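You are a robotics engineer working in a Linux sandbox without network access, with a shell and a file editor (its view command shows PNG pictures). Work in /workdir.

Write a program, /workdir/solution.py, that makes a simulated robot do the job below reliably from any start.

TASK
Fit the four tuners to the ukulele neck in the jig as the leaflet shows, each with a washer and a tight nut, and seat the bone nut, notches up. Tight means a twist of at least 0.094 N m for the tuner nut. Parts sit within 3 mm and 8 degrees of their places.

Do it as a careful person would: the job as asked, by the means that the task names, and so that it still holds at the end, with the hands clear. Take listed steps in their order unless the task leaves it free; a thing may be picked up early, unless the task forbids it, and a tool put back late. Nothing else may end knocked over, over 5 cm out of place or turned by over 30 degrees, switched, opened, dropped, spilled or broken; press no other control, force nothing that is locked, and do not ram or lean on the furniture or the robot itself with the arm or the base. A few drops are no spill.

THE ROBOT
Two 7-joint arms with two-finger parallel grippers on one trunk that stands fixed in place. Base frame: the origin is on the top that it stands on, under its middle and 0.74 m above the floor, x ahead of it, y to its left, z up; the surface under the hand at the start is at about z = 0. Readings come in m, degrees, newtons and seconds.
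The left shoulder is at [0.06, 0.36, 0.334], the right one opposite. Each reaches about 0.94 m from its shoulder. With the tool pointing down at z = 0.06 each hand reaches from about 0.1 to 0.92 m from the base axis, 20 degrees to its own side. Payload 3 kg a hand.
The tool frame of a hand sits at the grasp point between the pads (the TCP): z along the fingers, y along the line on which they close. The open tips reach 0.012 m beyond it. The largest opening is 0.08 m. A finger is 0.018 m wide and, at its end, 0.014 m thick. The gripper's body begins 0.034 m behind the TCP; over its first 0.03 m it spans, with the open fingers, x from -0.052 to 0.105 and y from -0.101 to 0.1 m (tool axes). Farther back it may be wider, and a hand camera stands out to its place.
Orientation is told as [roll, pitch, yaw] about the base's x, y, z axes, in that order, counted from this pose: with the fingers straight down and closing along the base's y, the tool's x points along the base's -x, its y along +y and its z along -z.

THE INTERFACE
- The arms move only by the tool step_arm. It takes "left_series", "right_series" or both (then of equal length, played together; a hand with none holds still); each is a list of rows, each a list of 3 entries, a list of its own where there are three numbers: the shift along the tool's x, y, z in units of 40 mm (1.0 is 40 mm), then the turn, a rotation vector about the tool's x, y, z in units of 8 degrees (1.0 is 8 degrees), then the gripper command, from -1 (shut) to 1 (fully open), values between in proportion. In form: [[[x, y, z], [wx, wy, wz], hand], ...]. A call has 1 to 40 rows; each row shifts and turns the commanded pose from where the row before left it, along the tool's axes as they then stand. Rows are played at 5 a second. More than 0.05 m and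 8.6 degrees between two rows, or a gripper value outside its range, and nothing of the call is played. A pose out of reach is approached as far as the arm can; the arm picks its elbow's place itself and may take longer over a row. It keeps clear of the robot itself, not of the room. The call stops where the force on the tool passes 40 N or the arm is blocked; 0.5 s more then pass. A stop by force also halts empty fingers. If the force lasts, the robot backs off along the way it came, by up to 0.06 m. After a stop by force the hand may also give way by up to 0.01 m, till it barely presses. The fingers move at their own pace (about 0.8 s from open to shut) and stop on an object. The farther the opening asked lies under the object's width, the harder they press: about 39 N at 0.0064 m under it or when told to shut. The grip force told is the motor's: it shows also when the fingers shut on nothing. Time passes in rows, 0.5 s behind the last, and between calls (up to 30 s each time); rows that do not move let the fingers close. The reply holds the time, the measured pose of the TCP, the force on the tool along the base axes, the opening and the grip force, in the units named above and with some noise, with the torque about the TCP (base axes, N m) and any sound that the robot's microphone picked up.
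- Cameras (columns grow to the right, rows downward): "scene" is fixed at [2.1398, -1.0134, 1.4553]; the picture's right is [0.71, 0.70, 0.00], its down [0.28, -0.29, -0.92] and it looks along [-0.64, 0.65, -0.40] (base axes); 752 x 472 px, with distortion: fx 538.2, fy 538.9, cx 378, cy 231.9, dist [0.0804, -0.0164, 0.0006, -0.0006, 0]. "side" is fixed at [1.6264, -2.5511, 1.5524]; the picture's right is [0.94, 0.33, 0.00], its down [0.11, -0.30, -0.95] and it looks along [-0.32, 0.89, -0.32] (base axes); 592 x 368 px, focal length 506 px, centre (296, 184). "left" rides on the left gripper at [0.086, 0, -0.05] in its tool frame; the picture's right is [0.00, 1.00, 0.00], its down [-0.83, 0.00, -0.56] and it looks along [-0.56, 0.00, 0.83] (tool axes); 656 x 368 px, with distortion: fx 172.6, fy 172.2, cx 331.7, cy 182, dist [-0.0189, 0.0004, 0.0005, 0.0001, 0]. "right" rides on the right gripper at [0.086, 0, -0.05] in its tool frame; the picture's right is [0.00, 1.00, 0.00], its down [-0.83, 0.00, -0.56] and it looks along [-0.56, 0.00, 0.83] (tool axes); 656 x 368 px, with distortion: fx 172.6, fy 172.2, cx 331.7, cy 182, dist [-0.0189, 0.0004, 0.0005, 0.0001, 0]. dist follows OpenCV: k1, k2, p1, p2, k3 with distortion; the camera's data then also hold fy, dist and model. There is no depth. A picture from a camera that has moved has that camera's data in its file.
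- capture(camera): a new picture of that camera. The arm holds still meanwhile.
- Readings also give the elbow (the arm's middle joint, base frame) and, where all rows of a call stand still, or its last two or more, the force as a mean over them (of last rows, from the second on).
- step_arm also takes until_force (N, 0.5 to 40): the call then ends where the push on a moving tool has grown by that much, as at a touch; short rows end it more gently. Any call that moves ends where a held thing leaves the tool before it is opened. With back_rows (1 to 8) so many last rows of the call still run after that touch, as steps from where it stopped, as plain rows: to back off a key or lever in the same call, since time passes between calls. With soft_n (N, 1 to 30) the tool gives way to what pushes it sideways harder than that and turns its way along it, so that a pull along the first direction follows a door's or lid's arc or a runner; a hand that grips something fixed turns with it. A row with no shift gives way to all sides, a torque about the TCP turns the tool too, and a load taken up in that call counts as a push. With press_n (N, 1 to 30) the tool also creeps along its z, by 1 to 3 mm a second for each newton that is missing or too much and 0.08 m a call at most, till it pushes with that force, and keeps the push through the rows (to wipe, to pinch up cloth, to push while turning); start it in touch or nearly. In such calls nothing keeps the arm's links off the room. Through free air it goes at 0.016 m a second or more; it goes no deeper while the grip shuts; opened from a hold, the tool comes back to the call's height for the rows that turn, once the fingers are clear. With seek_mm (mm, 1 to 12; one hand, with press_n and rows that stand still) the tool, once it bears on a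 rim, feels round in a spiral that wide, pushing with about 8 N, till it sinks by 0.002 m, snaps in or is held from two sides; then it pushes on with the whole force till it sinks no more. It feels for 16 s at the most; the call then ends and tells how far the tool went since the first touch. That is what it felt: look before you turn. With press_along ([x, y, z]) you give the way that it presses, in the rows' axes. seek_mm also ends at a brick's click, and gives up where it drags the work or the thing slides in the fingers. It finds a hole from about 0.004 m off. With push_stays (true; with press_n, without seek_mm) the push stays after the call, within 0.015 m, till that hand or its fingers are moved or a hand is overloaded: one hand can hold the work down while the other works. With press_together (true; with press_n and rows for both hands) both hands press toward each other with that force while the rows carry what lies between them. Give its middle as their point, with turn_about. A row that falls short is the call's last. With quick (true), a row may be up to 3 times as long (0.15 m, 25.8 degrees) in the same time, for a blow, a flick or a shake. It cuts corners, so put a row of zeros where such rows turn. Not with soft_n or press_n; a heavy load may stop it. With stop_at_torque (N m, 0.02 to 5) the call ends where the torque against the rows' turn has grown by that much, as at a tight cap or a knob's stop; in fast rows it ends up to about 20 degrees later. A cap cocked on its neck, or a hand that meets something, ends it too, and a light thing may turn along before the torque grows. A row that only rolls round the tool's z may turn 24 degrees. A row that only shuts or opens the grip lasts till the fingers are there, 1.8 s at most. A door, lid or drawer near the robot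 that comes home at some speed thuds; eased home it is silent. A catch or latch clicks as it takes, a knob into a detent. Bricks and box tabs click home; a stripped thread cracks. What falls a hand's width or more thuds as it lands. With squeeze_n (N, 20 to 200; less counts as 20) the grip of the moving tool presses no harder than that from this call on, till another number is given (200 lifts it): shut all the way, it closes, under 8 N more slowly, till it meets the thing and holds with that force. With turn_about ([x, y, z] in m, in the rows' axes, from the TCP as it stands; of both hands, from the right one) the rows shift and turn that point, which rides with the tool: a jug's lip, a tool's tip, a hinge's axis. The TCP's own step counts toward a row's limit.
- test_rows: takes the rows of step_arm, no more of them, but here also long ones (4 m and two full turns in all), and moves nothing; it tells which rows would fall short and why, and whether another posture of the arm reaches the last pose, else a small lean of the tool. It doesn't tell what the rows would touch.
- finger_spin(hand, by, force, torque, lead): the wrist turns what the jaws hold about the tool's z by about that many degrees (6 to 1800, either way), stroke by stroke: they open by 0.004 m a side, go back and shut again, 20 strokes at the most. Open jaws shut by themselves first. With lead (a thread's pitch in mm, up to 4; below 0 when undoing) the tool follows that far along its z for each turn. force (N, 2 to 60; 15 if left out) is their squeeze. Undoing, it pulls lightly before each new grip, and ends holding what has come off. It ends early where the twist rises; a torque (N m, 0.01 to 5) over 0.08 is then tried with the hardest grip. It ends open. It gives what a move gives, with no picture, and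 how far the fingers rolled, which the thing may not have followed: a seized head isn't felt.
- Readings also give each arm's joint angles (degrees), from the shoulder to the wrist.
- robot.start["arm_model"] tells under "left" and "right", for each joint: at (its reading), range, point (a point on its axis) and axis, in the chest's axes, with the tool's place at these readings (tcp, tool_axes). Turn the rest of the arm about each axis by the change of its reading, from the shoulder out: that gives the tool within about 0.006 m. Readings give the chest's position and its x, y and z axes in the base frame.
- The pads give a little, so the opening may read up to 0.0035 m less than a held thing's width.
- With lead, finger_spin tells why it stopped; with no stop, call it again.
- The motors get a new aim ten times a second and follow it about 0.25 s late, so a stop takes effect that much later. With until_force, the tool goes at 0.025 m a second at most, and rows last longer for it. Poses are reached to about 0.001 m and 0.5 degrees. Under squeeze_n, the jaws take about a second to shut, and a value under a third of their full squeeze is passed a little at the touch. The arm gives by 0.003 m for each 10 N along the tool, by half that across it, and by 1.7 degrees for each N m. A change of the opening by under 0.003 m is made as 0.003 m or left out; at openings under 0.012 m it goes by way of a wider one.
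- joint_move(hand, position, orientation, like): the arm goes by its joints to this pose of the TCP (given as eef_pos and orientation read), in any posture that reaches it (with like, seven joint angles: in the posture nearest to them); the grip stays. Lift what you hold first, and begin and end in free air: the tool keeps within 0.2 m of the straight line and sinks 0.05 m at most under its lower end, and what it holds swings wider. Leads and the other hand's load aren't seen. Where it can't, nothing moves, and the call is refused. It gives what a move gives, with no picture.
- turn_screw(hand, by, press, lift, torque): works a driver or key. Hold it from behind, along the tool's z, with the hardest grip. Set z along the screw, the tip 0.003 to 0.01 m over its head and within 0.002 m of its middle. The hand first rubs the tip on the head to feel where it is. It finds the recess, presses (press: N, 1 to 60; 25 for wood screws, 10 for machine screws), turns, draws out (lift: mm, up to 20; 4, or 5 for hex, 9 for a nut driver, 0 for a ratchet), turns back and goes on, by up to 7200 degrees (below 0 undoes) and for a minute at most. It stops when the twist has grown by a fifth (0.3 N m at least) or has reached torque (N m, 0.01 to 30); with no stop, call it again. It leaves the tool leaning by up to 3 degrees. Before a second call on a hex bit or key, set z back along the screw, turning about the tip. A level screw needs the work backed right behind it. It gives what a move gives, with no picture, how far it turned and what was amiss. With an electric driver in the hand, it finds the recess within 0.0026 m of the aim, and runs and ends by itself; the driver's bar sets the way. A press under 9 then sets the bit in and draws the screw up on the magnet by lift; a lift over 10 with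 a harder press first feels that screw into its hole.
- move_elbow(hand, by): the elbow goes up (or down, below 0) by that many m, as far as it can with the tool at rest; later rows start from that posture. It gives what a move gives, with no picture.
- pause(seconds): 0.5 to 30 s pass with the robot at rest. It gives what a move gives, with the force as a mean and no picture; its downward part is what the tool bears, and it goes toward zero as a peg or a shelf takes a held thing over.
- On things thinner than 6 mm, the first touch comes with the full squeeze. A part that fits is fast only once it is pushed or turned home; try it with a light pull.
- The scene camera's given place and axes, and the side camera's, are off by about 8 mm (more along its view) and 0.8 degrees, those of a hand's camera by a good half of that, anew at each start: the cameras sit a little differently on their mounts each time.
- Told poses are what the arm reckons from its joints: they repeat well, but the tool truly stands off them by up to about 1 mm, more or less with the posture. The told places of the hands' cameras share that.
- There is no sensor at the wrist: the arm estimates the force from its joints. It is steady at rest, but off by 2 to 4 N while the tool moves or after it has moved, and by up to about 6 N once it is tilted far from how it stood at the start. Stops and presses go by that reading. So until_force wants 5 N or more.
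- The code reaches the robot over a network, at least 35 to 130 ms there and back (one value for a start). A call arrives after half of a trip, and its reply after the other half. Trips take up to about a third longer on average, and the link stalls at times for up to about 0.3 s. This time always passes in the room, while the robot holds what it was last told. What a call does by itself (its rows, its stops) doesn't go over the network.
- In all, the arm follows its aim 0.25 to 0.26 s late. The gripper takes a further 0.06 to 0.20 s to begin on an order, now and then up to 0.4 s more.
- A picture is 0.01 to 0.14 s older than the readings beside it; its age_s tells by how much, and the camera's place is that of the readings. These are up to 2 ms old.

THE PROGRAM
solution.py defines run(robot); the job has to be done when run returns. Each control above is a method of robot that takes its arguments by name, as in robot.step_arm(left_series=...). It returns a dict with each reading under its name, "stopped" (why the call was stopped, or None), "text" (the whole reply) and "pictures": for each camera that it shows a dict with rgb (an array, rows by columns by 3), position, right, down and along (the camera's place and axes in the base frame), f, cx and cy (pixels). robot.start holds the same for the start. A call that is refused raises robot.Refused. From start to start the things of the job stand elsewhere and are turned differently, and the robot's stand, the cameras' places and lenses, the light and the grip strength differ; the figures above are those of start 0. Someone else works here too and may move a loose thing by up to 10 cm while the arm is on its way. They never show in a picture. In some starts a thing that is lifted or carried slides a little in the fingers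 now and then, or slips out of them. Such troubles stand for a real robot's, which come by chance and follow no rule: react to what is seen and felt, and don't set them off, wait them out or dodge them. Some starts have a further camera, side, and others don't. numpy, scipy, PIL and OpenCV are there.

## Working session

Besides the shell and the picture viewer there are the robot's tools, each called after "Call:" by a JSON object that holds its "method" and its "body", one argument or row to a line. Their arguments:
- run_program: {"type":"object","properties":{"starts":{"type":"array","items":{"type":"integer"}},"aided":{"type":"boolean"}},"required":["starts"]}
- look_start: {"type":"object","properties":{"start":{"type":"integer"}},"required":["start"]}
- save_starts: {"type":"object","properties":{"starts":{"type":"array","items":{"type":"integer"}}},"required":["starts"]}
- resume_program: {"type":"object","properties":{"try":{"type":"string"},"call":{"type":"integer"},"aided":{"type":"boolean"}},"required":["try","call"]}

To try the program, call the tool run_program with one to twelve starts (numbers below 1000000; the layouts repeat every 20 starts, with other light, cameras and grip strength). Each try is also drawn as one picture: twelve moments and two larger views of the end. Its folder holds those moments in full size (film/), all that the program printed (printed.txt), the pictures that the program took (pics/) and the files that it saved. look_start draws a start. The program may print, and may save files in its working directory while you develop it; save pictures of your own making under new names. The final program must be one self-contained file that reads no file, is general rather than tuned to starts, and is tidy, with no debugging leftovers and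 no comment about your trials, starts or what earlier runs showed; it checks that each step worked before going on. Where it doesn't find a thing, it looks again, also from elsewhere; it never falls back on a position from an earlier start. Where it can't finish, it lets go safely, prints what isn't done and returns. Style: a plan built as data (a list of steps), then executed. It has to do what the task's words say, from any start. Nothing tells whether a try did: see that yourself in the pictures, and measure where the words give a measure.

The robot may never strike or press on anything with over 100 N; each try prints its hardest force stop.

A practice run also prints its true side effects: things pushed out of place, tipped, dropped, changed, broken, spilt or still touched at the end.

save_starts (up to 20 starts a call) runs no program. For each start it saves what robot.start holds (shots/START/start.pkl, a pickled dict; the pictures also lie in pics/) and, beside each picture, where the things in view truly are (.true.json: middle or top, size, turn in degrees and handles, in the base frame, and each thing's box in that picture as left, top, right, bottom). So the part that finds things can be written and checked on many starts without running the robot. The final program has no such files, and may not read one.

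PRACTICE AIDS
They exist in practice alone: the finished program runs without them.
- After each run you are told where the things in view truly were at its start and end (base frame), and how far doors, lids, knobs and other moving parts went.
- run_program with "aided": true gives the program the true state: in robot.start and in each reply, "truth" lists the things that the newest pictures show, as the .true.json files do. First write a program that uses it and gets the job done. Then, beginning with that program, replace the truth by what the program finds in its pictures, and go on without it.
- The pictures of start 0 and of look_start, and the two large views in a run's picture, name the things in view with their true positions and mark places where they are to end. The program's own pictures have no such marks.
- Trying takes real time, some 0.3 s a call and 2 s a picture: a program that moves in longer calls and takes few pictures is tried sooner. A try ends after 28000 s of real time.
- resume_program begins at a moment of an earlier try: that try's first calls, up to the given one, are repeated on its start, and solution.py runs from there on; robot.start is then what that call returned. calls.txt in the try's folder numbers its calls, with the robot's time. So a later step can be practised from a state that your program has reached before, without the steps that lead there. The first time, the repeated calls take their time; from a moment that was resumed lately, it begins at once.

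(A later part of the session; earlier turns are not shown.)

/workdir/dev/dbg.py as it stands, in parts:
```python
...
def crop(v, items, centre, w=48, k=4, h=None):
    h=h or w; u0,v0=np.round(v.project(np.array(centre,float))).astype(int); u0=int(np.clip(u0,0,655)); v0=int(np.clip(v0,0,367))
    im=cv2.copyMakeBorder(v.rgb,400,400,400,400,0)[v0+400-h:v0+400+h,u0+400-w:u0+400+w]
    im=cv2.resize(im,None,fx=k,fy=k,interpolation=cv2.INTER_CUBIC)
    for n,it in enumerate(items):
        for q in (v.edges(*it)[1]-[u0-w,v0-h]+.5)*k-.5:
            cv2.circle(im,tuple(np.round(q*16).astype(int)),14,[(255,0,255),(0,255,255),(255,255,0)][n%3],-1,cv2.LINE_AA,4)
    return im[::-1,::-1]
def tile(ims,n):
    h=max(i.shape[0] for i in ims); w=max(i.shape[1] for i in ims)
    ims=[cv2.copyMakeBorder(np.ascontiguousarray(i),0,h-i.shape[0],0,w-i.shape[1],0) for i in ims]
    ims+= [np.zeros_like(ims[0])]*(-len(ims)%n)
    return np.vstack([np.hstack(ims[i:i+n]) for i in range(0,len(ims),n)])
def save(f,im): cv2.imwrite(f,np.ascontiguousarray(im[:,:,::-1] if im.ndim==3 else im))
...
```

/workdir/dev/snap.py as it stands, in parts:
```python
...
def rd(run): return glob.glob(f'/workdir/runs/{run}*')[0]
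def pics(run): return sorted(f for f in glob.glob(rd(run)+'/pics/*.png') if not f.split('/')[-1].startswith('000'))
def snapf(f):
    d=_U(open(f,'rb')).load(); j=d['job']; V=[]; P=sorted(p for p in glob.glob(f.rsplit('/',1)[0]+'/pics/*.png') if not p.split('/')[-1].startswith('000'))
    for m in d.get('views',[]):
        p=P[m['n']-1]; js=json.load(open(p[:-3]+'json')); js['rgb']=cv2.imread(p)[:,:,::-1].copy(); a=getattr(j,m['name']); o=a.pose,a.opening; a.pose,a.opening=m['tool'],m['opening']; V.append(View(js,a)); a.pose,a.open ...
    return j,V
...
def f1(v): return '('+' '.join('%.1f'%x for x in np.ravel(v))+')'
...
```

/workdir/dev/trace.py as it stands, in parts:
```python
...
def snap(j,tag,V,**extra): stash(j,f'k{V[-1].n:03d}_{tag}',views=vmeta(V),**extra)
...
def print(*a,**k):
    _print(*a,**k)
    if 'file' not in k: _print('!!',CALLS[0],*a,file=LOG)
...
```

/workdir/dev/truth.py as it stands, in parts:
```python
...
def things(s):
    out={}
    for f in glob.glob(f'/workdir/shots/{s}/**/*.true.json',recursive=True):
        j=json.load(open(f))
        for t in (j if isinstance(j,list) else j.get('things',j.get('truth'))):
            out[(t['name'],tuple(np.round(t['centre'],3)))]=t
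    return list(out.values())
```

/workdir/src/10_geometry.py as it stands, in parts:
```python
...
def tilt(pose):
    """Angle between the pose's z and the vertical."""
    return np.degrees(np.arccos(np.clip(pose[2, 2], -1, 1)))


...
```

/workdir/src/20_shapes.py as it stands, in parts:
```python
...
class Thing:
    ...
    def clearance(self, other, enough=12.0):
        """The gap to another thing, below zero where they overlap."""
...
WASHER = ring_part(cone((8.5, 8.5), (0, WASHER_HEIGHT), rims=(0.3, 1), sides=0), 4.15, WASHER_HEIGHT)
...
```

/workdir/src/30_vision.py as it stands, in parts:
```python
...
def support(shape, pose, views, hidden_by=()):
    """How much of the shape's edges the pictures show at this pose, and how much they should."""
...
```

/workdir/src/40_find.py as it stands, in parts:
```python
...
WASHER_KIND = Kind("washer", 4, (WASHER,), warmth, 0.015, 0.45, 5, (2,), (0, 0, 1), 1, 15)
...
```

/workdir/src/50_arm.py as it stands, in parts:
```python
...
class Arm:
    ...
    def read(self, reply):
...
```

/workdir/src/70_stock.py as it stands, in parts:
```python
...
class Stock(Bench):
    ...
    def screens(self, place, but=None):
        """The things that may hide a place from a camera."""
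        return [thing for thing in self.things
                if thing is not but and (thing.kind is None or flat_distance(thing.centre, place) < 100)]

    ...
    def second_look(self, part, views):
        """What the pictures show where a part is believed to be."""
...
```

```bash
cd /workdir; ls runs/032_start19/pics | head -70 | tr '\n' ' '; cat dev/snap.py; cat dev/lib.py; sed -n 256,330p runs/032_start19/calls.txt | cut -c1-150 | head -60
```

```text
288_left.json 288_left.png 291_left.json 291_left.png 294_left.json 294_left.png 297_left.json 297_left.png 301_left.json 301_left.png 304_left.json 304_left.png 320_left.json 320_left.png 323_left.json 323_left.png 326_left.json 326_left.png 330_left.json 330_left.png 338_left.json 338_left.png 341_left.json 341_left.png 344_left.json 344_left.png 347_left.json 347_left.png 350_left.json 350_left.png 355_left.json 355_left.png 358_left.json 358_left.png 362_left.json 362_left.png 365_left.json 365_left.png 368_left.json 368_left.png 371_left.json 371_left.png 374_left.json 374_left.png 378_left.json 378_left.png 381_left.json 381_left.png 384_left.json 384_left.png 387_left.json 387_left.png 390_left.json 390_left.png 394_left.json 394_left.png exec(open('/workdir/dev/lib.py').read())
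NAMED={k:v for k,v in globals().items() if isinstance(v,(Shape,Kind)) or k in ('Job','Arm','Thing')}; NAMED.update(T1=TUNERS[1],T2=TUNERS[-1])
class _U(pickle.Unpickler):
    def persistent_load(self,k): return None if k=='robot' else NAMED[k]
def rd(run): return glob.glob(f'/workdir/runs/{run}*')[0]
def pics(run): return sorted(f for f in glob.glob(rd(run)+'/pics/*.png') if not f.split('/')[-1].startswith('000'))
def snapf(f):
    d=_U(open(f,'rb')).load(); j=d['job']; V=[]; P=sorted(p for p in glob.glob(f.rsplit('/',1)[0]+'/pics/*.png') if not p.split('/')[-1].startswith('000'))
    for m in d.get('views',[]):
        p=P[m['n']-1]; js=json.load(open(p[:-3]+'json')); js['rgb']=cv2.imread(p)[:,:,::-1].copy(); a=getattr(j,m['name']); o=a.pose,a.opening; a.pose,a.opening=m['tool'],m['opening']; V.append(View(js,a)); a.pose,a.opening=o
    return j,V
def SN(run,n,tag=''): return snapf(sorted(glob.glob(rd(run)+f'/k{n:03d}_{tag}*.pkl'))[0])
def f1(v): return '('+' '.join('%.1f'%x for x in np.ravel(v))+')'
def holder(j): return j.left if j.left.load else j.right
import glob,json
for f in sorted(glob.glob('/workdir/src/*.py'))+['/workdir/dev/dbg.py']: exec(compile(open(f).read(),f,'exec'))
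def pic(f,opening=80,mount=None):
    j=json.load(open(f+'.json')); j['rgb']=cv2.imread(f+'.png')[:,:,::-1].copy(); a=FakeArm(); a.opening=opening
    C=shift(*np.array(j['position'])*1000); C[:3,:3]=Rotation.from_matrix(np.stack([j['right'],j['down'],j['along']],1)).as_matrix()
    M=shift(86,0,-50); M[:3,:3]=Rotation.from_matrix(np.array([[0,1,0],[-.827,0,-.5625],[-.5625,0,.827]]).T).as_matrix()
    a.pose=C@inverse(M); a.mount=M if mount is None else mount; return View(j,a)
def ortho(v,x0,x1,y0,y1,z,k=4,grid=10):
    xs=np.arange(x0,x1,1/k); ys=np.arange(y1,y0,-1/k); P=np.dstack([*np.meshgrid(xs,ys),np.full((len(ys),len(xs)),z)])
    im=v.sample(v.rgb,v.project(P)).copy()
    for x in range(int(np.ceil(x0/grid))*grid,int(x1),grid):
        for y in range(int(np.ceil(y0/grid))*grid,int(y1),grid): cv2.circle(im,(int((x-x0)*k),int((y1-y)*k)),2 if x%50==0 and y%50==0 else 1,(255,0,255) if x%50==0 and y%50==0 else (255,255,0),-1)
    return im
import time
def D(s,n): return loadk(f'/workdir/data/{s}/{n}.pkl')
def TR(s,name): return [t for t in pickle.load(open(f'/workdir/data/{s}/truth.pkl','rb')) if name in t['name']]
def cen(t): return np.array(t['centre'])*1000
def draw(v,items,k=1):
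    im=cv2.resize(v.rgb,None,fx=k,fy=k)
    for n,it in enumerate(items):
        for q in (v.edges(*it)[1]+.5)*k-.5: cv2.circle(im,tuple(np.round(q*16).astype(int)),10,[(255,0,255),(0,255,255),(255,255,0),(0,0,255)][n%4],-1,cv2.LINE_AA,4)
    return im
def pmap(f,xs):
    import multiprocessing as mp
    cv2.setNumThreads(0)
    with mp.get_context('fork').Pool(2) as p: return p.map(f,list(xs),1)
def BIG(s):
    b=pickle.load(open('/workdir/data/big.pkl','rb'))[s]
    return b,[Thing(JIG,b['jig']),Thing(NECK,b['neck']),Thing(LEAFLET,b['leaflet']),Thing(MAT,b['mat'])]
256 301.7 s test_rows
257 307.6 s step_arm
258 307.7 s capture
259 307.8 s test_rows
260 309.1 s step_arm
261 309.2 s capture
262 309.2 s test_rows
263 311.3 s step_arm
264 311.4 s capture
265 312.6 s test_rows
266 318.7 s step_arm
267 318.8 s capture
268 318.9 s test_rows
269 321.0 s step_arm
270 321.1 s capture
271 321.2 s test_rows
272 321.3 s test_rows
273 321.4 s test_rows
274 321.5 s test_rows
275 321.6 s test_rows
276 321.7 s test_rows
277 321.8 s test_rows
278 321.8 s test_rows
279 321.9 s test_rows
280 322.0 s test_rows
281 322.1 s test_rows
282 322.2 s test_rows
283 322.3 s test_rows
284 322.4 s test_rows
285 323.7 s step_arm
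286 323.8 s capture
287 323.9 s test_rows
288 325.0 s step_arm
289 325.1 s capture
290 325.2 s test_rows
291 326.4 s step_arm
292 326.4 s capture
293 326.6 s test_rows
294 326.6 s test_rows
295 328.4 s step_arm
296 328.4 s capture
297 329.9 s step_arm
298 331.8 s step_arm
299 333.0 s step_arm
300 334.7 s step_arm
301 334.9 s test_rows
302 340.7 s step_arm
303 340.7 s capture
304 340.8 s test_rows
305 343.0 s step_arm
306 343.0 s capture
307 343.2 s test_rows
308 345.9 s step_arm
309 346.0 s capture
310 346.1 s test_rows
311 347.5 s step_arm
312 347.5 s capture
313 347.6 s test_rows
314 349.0 s step_arm
315 349.0 s capture
```

```bash
cd /workdir; cat > dev/t_a.py <<'E'
exec(open('/workdir/dev/snap.py').read())
ims=[]
for f in pics('032')[8:18]:
    im=cv2.imread(f)[:,:,::-1]; c=im[85:150,295:370]; ims.append(cv2.resize(c,None,fx=5,fy=5,interpolation=cv2.INTER_CUBIC)[::-1,::-1])
save('v/a.png',tile(ims,5))
E
python3 dev/t_a.py; grep -n "washer\|hold\|tap" runs/031_start19/log.txt | sed -n 1,90p | cut -c1-130
```

```text
7:  noticed 13 washer (-0.2 303.4 18.0) y11 t0 s0.80 true+1.0
8:  noticed 13 washer (-23.7 211.4 21.8) y-14 t31 s0.73 true+53.1
9:  noticed 13 washer (-0.0 257.1 18.0) y-2 t0 s0.70 true+1.2
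10:  noticed 13 washer (-46.1 304.0 18.0) y-12 t0 s0.68 true+46.4
29:  hold 28 m0.47>0.53 (-0.3 -0.0 -0.3) (-0.0 -0.4 1.1) 
30:   tap (0.2 -0.2 -0.2) touch
37:  hold 36 m0.37>0.47 (-0.4 0.0 -0.5) (0.0 -0.6 -0.1) 
38:   tap (0.4 -0.2 -0.4) free
45:  hold 44 m0.37>0.44 (-0.1 -0.0 -0.4) (-0.0 -1.6 -0.6) 
46:   tap (0.1 0.7 -0.4) touch
53:  hold 52 m0.40>0.42 (-0.1 -0.0 -0.4) (0.0 -0.2 -0.0) 
54:   tap (0.6 0.1 -0.4) touch
70:== 11 put on washer 1 call 255 real 343
71:  look 71 washer (0.9 303.9 18.0) y-3 t0 s0.75 true+0.5 moved 0.6
72:  look 71 washer (0.7 257.7 18.0) y9 t0 s0.60 true+0.6 moved 0.7
73:  look 71 washer (-45.0 304.0 18.0) y-12 t0 s0.75 true+0.4 moved 0.2
76:  take left washer True tilt 0 yaw -55 open+14 cost 0 w15.7 miss (-0.2 0.0 -0.1)
78:  hold 73 m0.47>0.44 (-0.0 -0.0 -0.4) (-0.0 -1.2 0.0) 
79:   tap (0.1 -0.5 3.4) free
80:  look 76 washer (-18.8 -173.9 72.0) y17 t0 s0.52 true+0.2 moved 0.9
81:== 12 put on washer 2 call 288 real 394
82:  look 79 washer (-45.6 304.1 18.0) y9 t0 s0.71 true+0.8 moved 0.6
85:  take left washer True tilt 0 yaw -51 open+14 cost 0 w15.9 miss (0.4 0.0 -0.4)
87:  hold 81 m0.29>0.50 (-0.1 0.0 -1.2) (0.0 1.3 -0.0) CHANGED (-2.5 -0.0 0.2)(0.0 2.4 -0.0)
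88:   tap (0.2 -0.4 3.2) free
89:  look 84 washer (19.1 -127.1 72.0) y-2 t0 s0.52 true+0.4 moved 0.2
90:== 13 put on washer 3 call 321 real 440
91:  look 87 washer (0.8 258.1 18.0) y3 t0 s0.72 true+0.3 moved 1.1
92:  look 87 washer (-21.3 212.4 20.6) y-16 t38 s0.75 true+51.5 moved 2.3
94:  take left washer True tilt 15 yaw -57 open+14 cost 8 w15.4 miss (-0.0 0.0 0.6)
96:  hold 89 m0.38>0.42 (-0.1 0.0 -0.5) (0.0 4.4 0.0) CHANGED (-2.4 0.0 -2.6)(-0.0 19.1 0.0)
97:   tap (0.4 -0.8 20.8) touch
98:   tap (1.1 0.6 18.9) touch
99:   tap (-0.4 0.2 13.1) touch
100:   tap (-0.4 0.3 12.7) touch
101:   tap (-0.9 0.4 12.6) touch
102:   tap (0.2 -1.4 14.2) touch
103:   tap (1.5 0.8 12.5) touch
104:   tap (0.9 0.3 13.7) touch
105:   tap (0.8 1.8 13.0) touch
106:   tap (-1.4 0.5 12.7) touch
107:   tap (-1.9 -0.4 12.9) touch
108:   tap (-1.4 -0.7 13.6) touch
109:   tap (0.1 -0.9 12.8) touch
110:   tap (0.9 -0.6 13.2) touch
111:!! 369 put on washer 3: the part does not go into its place
112:  set aside washer (56.7 298.7 16.2) y79 t34 s0.72 true+431.0
113:  look 92 washer (-16.7 211.1 23.1) y-57 t84 s0.75 true+55.8 moved 5.2
114:!! 385 put on washer 3: there is no room to take hold of the part
115:  look 95 washer (56.7 298.9 10.0) y13 t0 s0.89 true+0.5 moved 6.1
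117:  take left washer True tilt 0 yaw -61 open+14 cost 40 w14.9 miss (0.2 0.0 -0.0)
119:  hold 97 m0.16>0.22 (-0.0 0.0 -0.2) (-0.0 -1.9 0.0) CHANGED (1.7 0.0 -6.8)(0.0 2.0 0.0)
120:   tap (0.4 -0.9 7.0) touch
121:   tap (0.9 -1.0 7.0) touch
122:   tap (-0.0 -0.8 7.0) touch
123:   tap (-0.7 -0.5 6.8) touch
124:  look 100 washer (-22.5 -137.4 72.0) y-5 t0 s0.53 true+0.9 moved 11.0
125:!! 425 put on washer 3: the washer is not seen in its place
126:  look 103 washer (-21.8 -137.4 72.0) y-25 t0 s0.69 true+0.4 moved 0.7
128:  take right washer True tilt 0 yaw 65 open+14 cost 40 w14.9 miss (0.3 0.0 0.1)
130:  hold 105 m0.47>0.47 (0.1 -0.0 0.0) (-0.0 0.3 0.0) 
131:   tap (1.0 0.2 3.1) free
132:  look 108 washer (-28.1 -125.3 81.6) y-178 t71 s0.57 true+14.3 moved 13.5
133:!! 461 put on washer 3: the washer is not seen in its place
134:  look 111 washer (-16.9 200.7 82.1) y-4 t32 s0.45 true+90.7 moved 60.4
136:!! 480 put on washer 3: the jaws did not close on the part
137:  look 115 washer (-3.1 199.8 89.0) y-62 t66 s0.54 true+101.0 moved 15.4
139:!! 498 put on washer 3: the jaws did not close on the part
140:!! 498 Not done: put on washer 3; put on washer 4; screw on and tighten nut 1; screw on and tighten nut 2; screw on and tighte
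```

View /workdir/v/a.png

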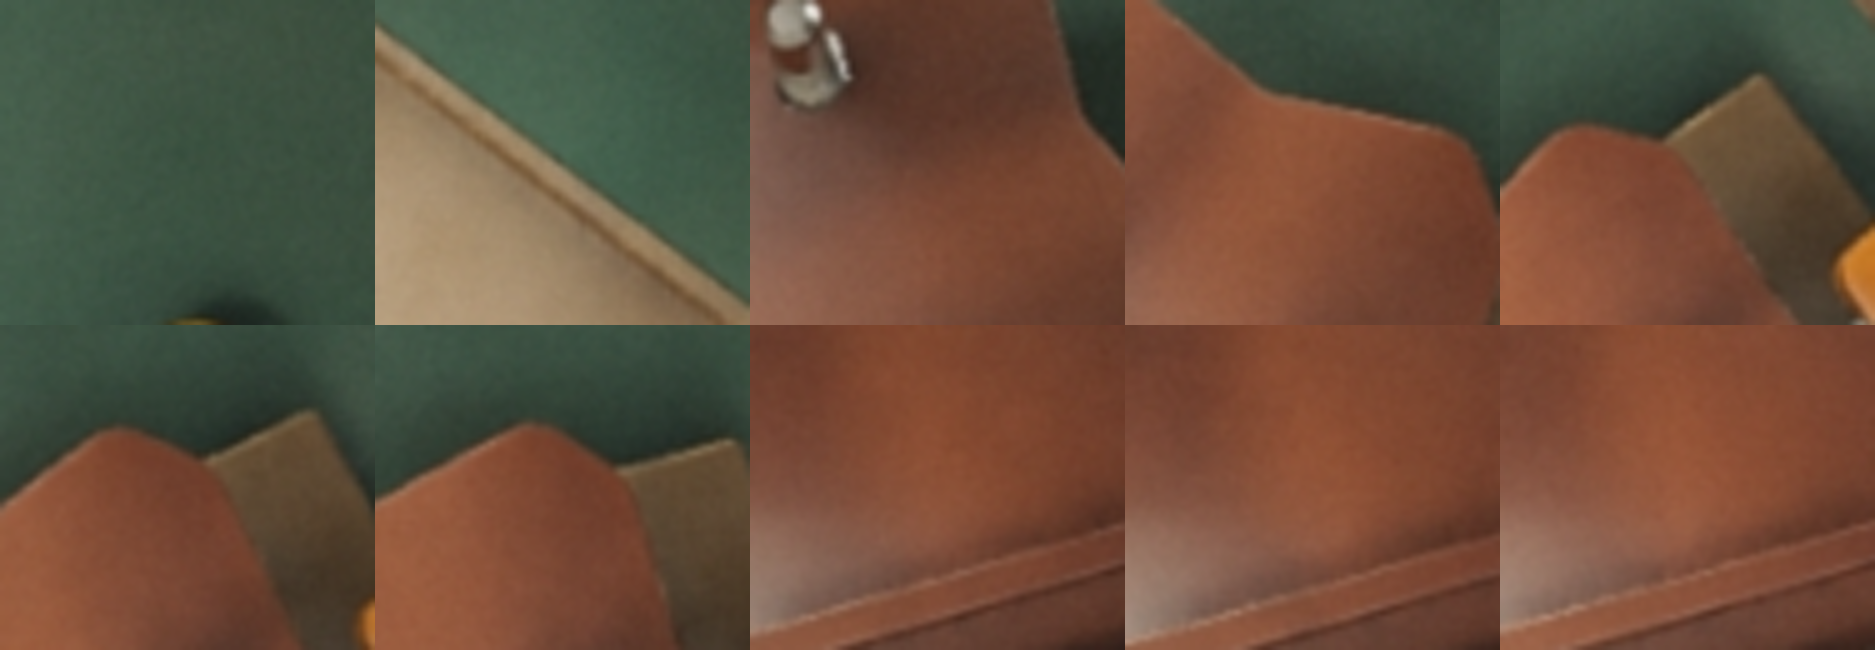

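```bash
cd /workdir; cat > dev/t_a.py <<'E'
exec(open('/workdir/dev/snap.py').read())
ims=[]
for f in pics('032')[8:16]+[pics('031')[i-1] for i in (73,81,89,97,105)]:
    im=cv2.imread(f)[:,:,::-1]; c=im[225:280,300:365]; ims.append(cv2.resize(c,None,fx=5,fy=5,interpolation=cv2.INTER_CUBIC)[::-1,::-1])
save('v/a.png',tile(ims,5))
E
python3 dev/t_a.py
```

```text
(no output)
```

View /workdir/v/a.png

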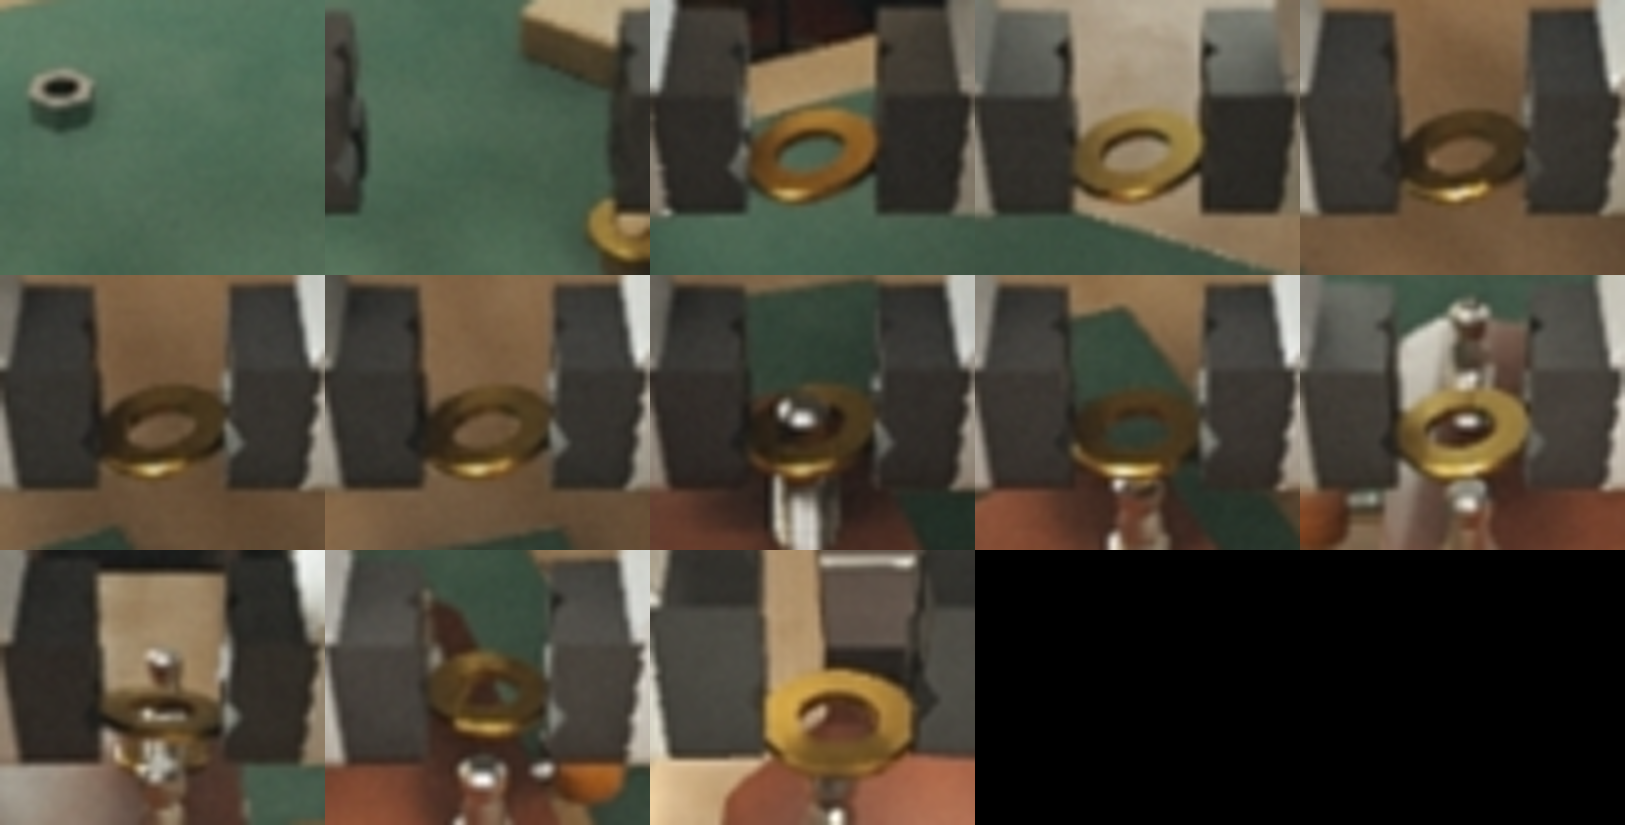

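```bash
cd /workdir
ls runs/031_start19/k0{13,87,92}* runs/031_start19/k11*; cat > dev/t_a.py <<'E'
exec(open('/workdir/dev/snap.py').read())
ims=[]
for n,tag in ((87,'look'),(92,'look'),(111,'look'),(115,'look')):
  for f in sorted(glob.glob(rd('031')+f'/k{n:03d}_look*.pkl')):
    j,V=snapf(f); p=j.things[int(f.split('look')[-1][:-4])]
    if p.kind is not WASHER_KIND or tilt(p.pose)<3: continue
    q=j.second_look(p,V); h=j.screens(q.centre,p)
    print(n,'%.2f'%q.score,'tilt %.0f'%tilt(q.pose),f1(support(WASHER,q.pose,V,h)),f1(support(WASHER,q.pose,V)),f1([q.clearance(t) for t in j.things[:4]]))
    ims+=[crop(v,[(WASHER,q.pose,h)],q.centre,24,5) for v in V]
save('v/a.png',tile(ims,6))
E
OMP_NUM_THREADS=1 python3 dev/t_a.py
```

```text
runs/031_start19/k013_survey.pkl
runs/031_start19/k087_look5.pkl
runs/031_start19/k087_look6.pkl
runs/031_start19/k092_look5.pkl
runs/031_start19/k111_look5.pkl
runs/031_start19/k112_still5.pkl
runs/031_start19/k115_look5.pkl
runs/031_start19/k116_still5.pkl
87 0.75 tilt 38 (30.6 44.5) (49.0 66.9) (5.4 86.2 -5.3 12.0)
92 0.75 tilt 84 (57.2 76.6) (85.1 165.8) (4.7 90.8 -1.3 12.0)
111 0.45 tilt 32 (77.1 170.5) (78.6 173.2) (29.6 90.5 21.6 -1.4)
115 0.54 tilt 66 (86.8 160.5) (86.8 160.5) (33.2 104.4 25.2 2.2)
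```

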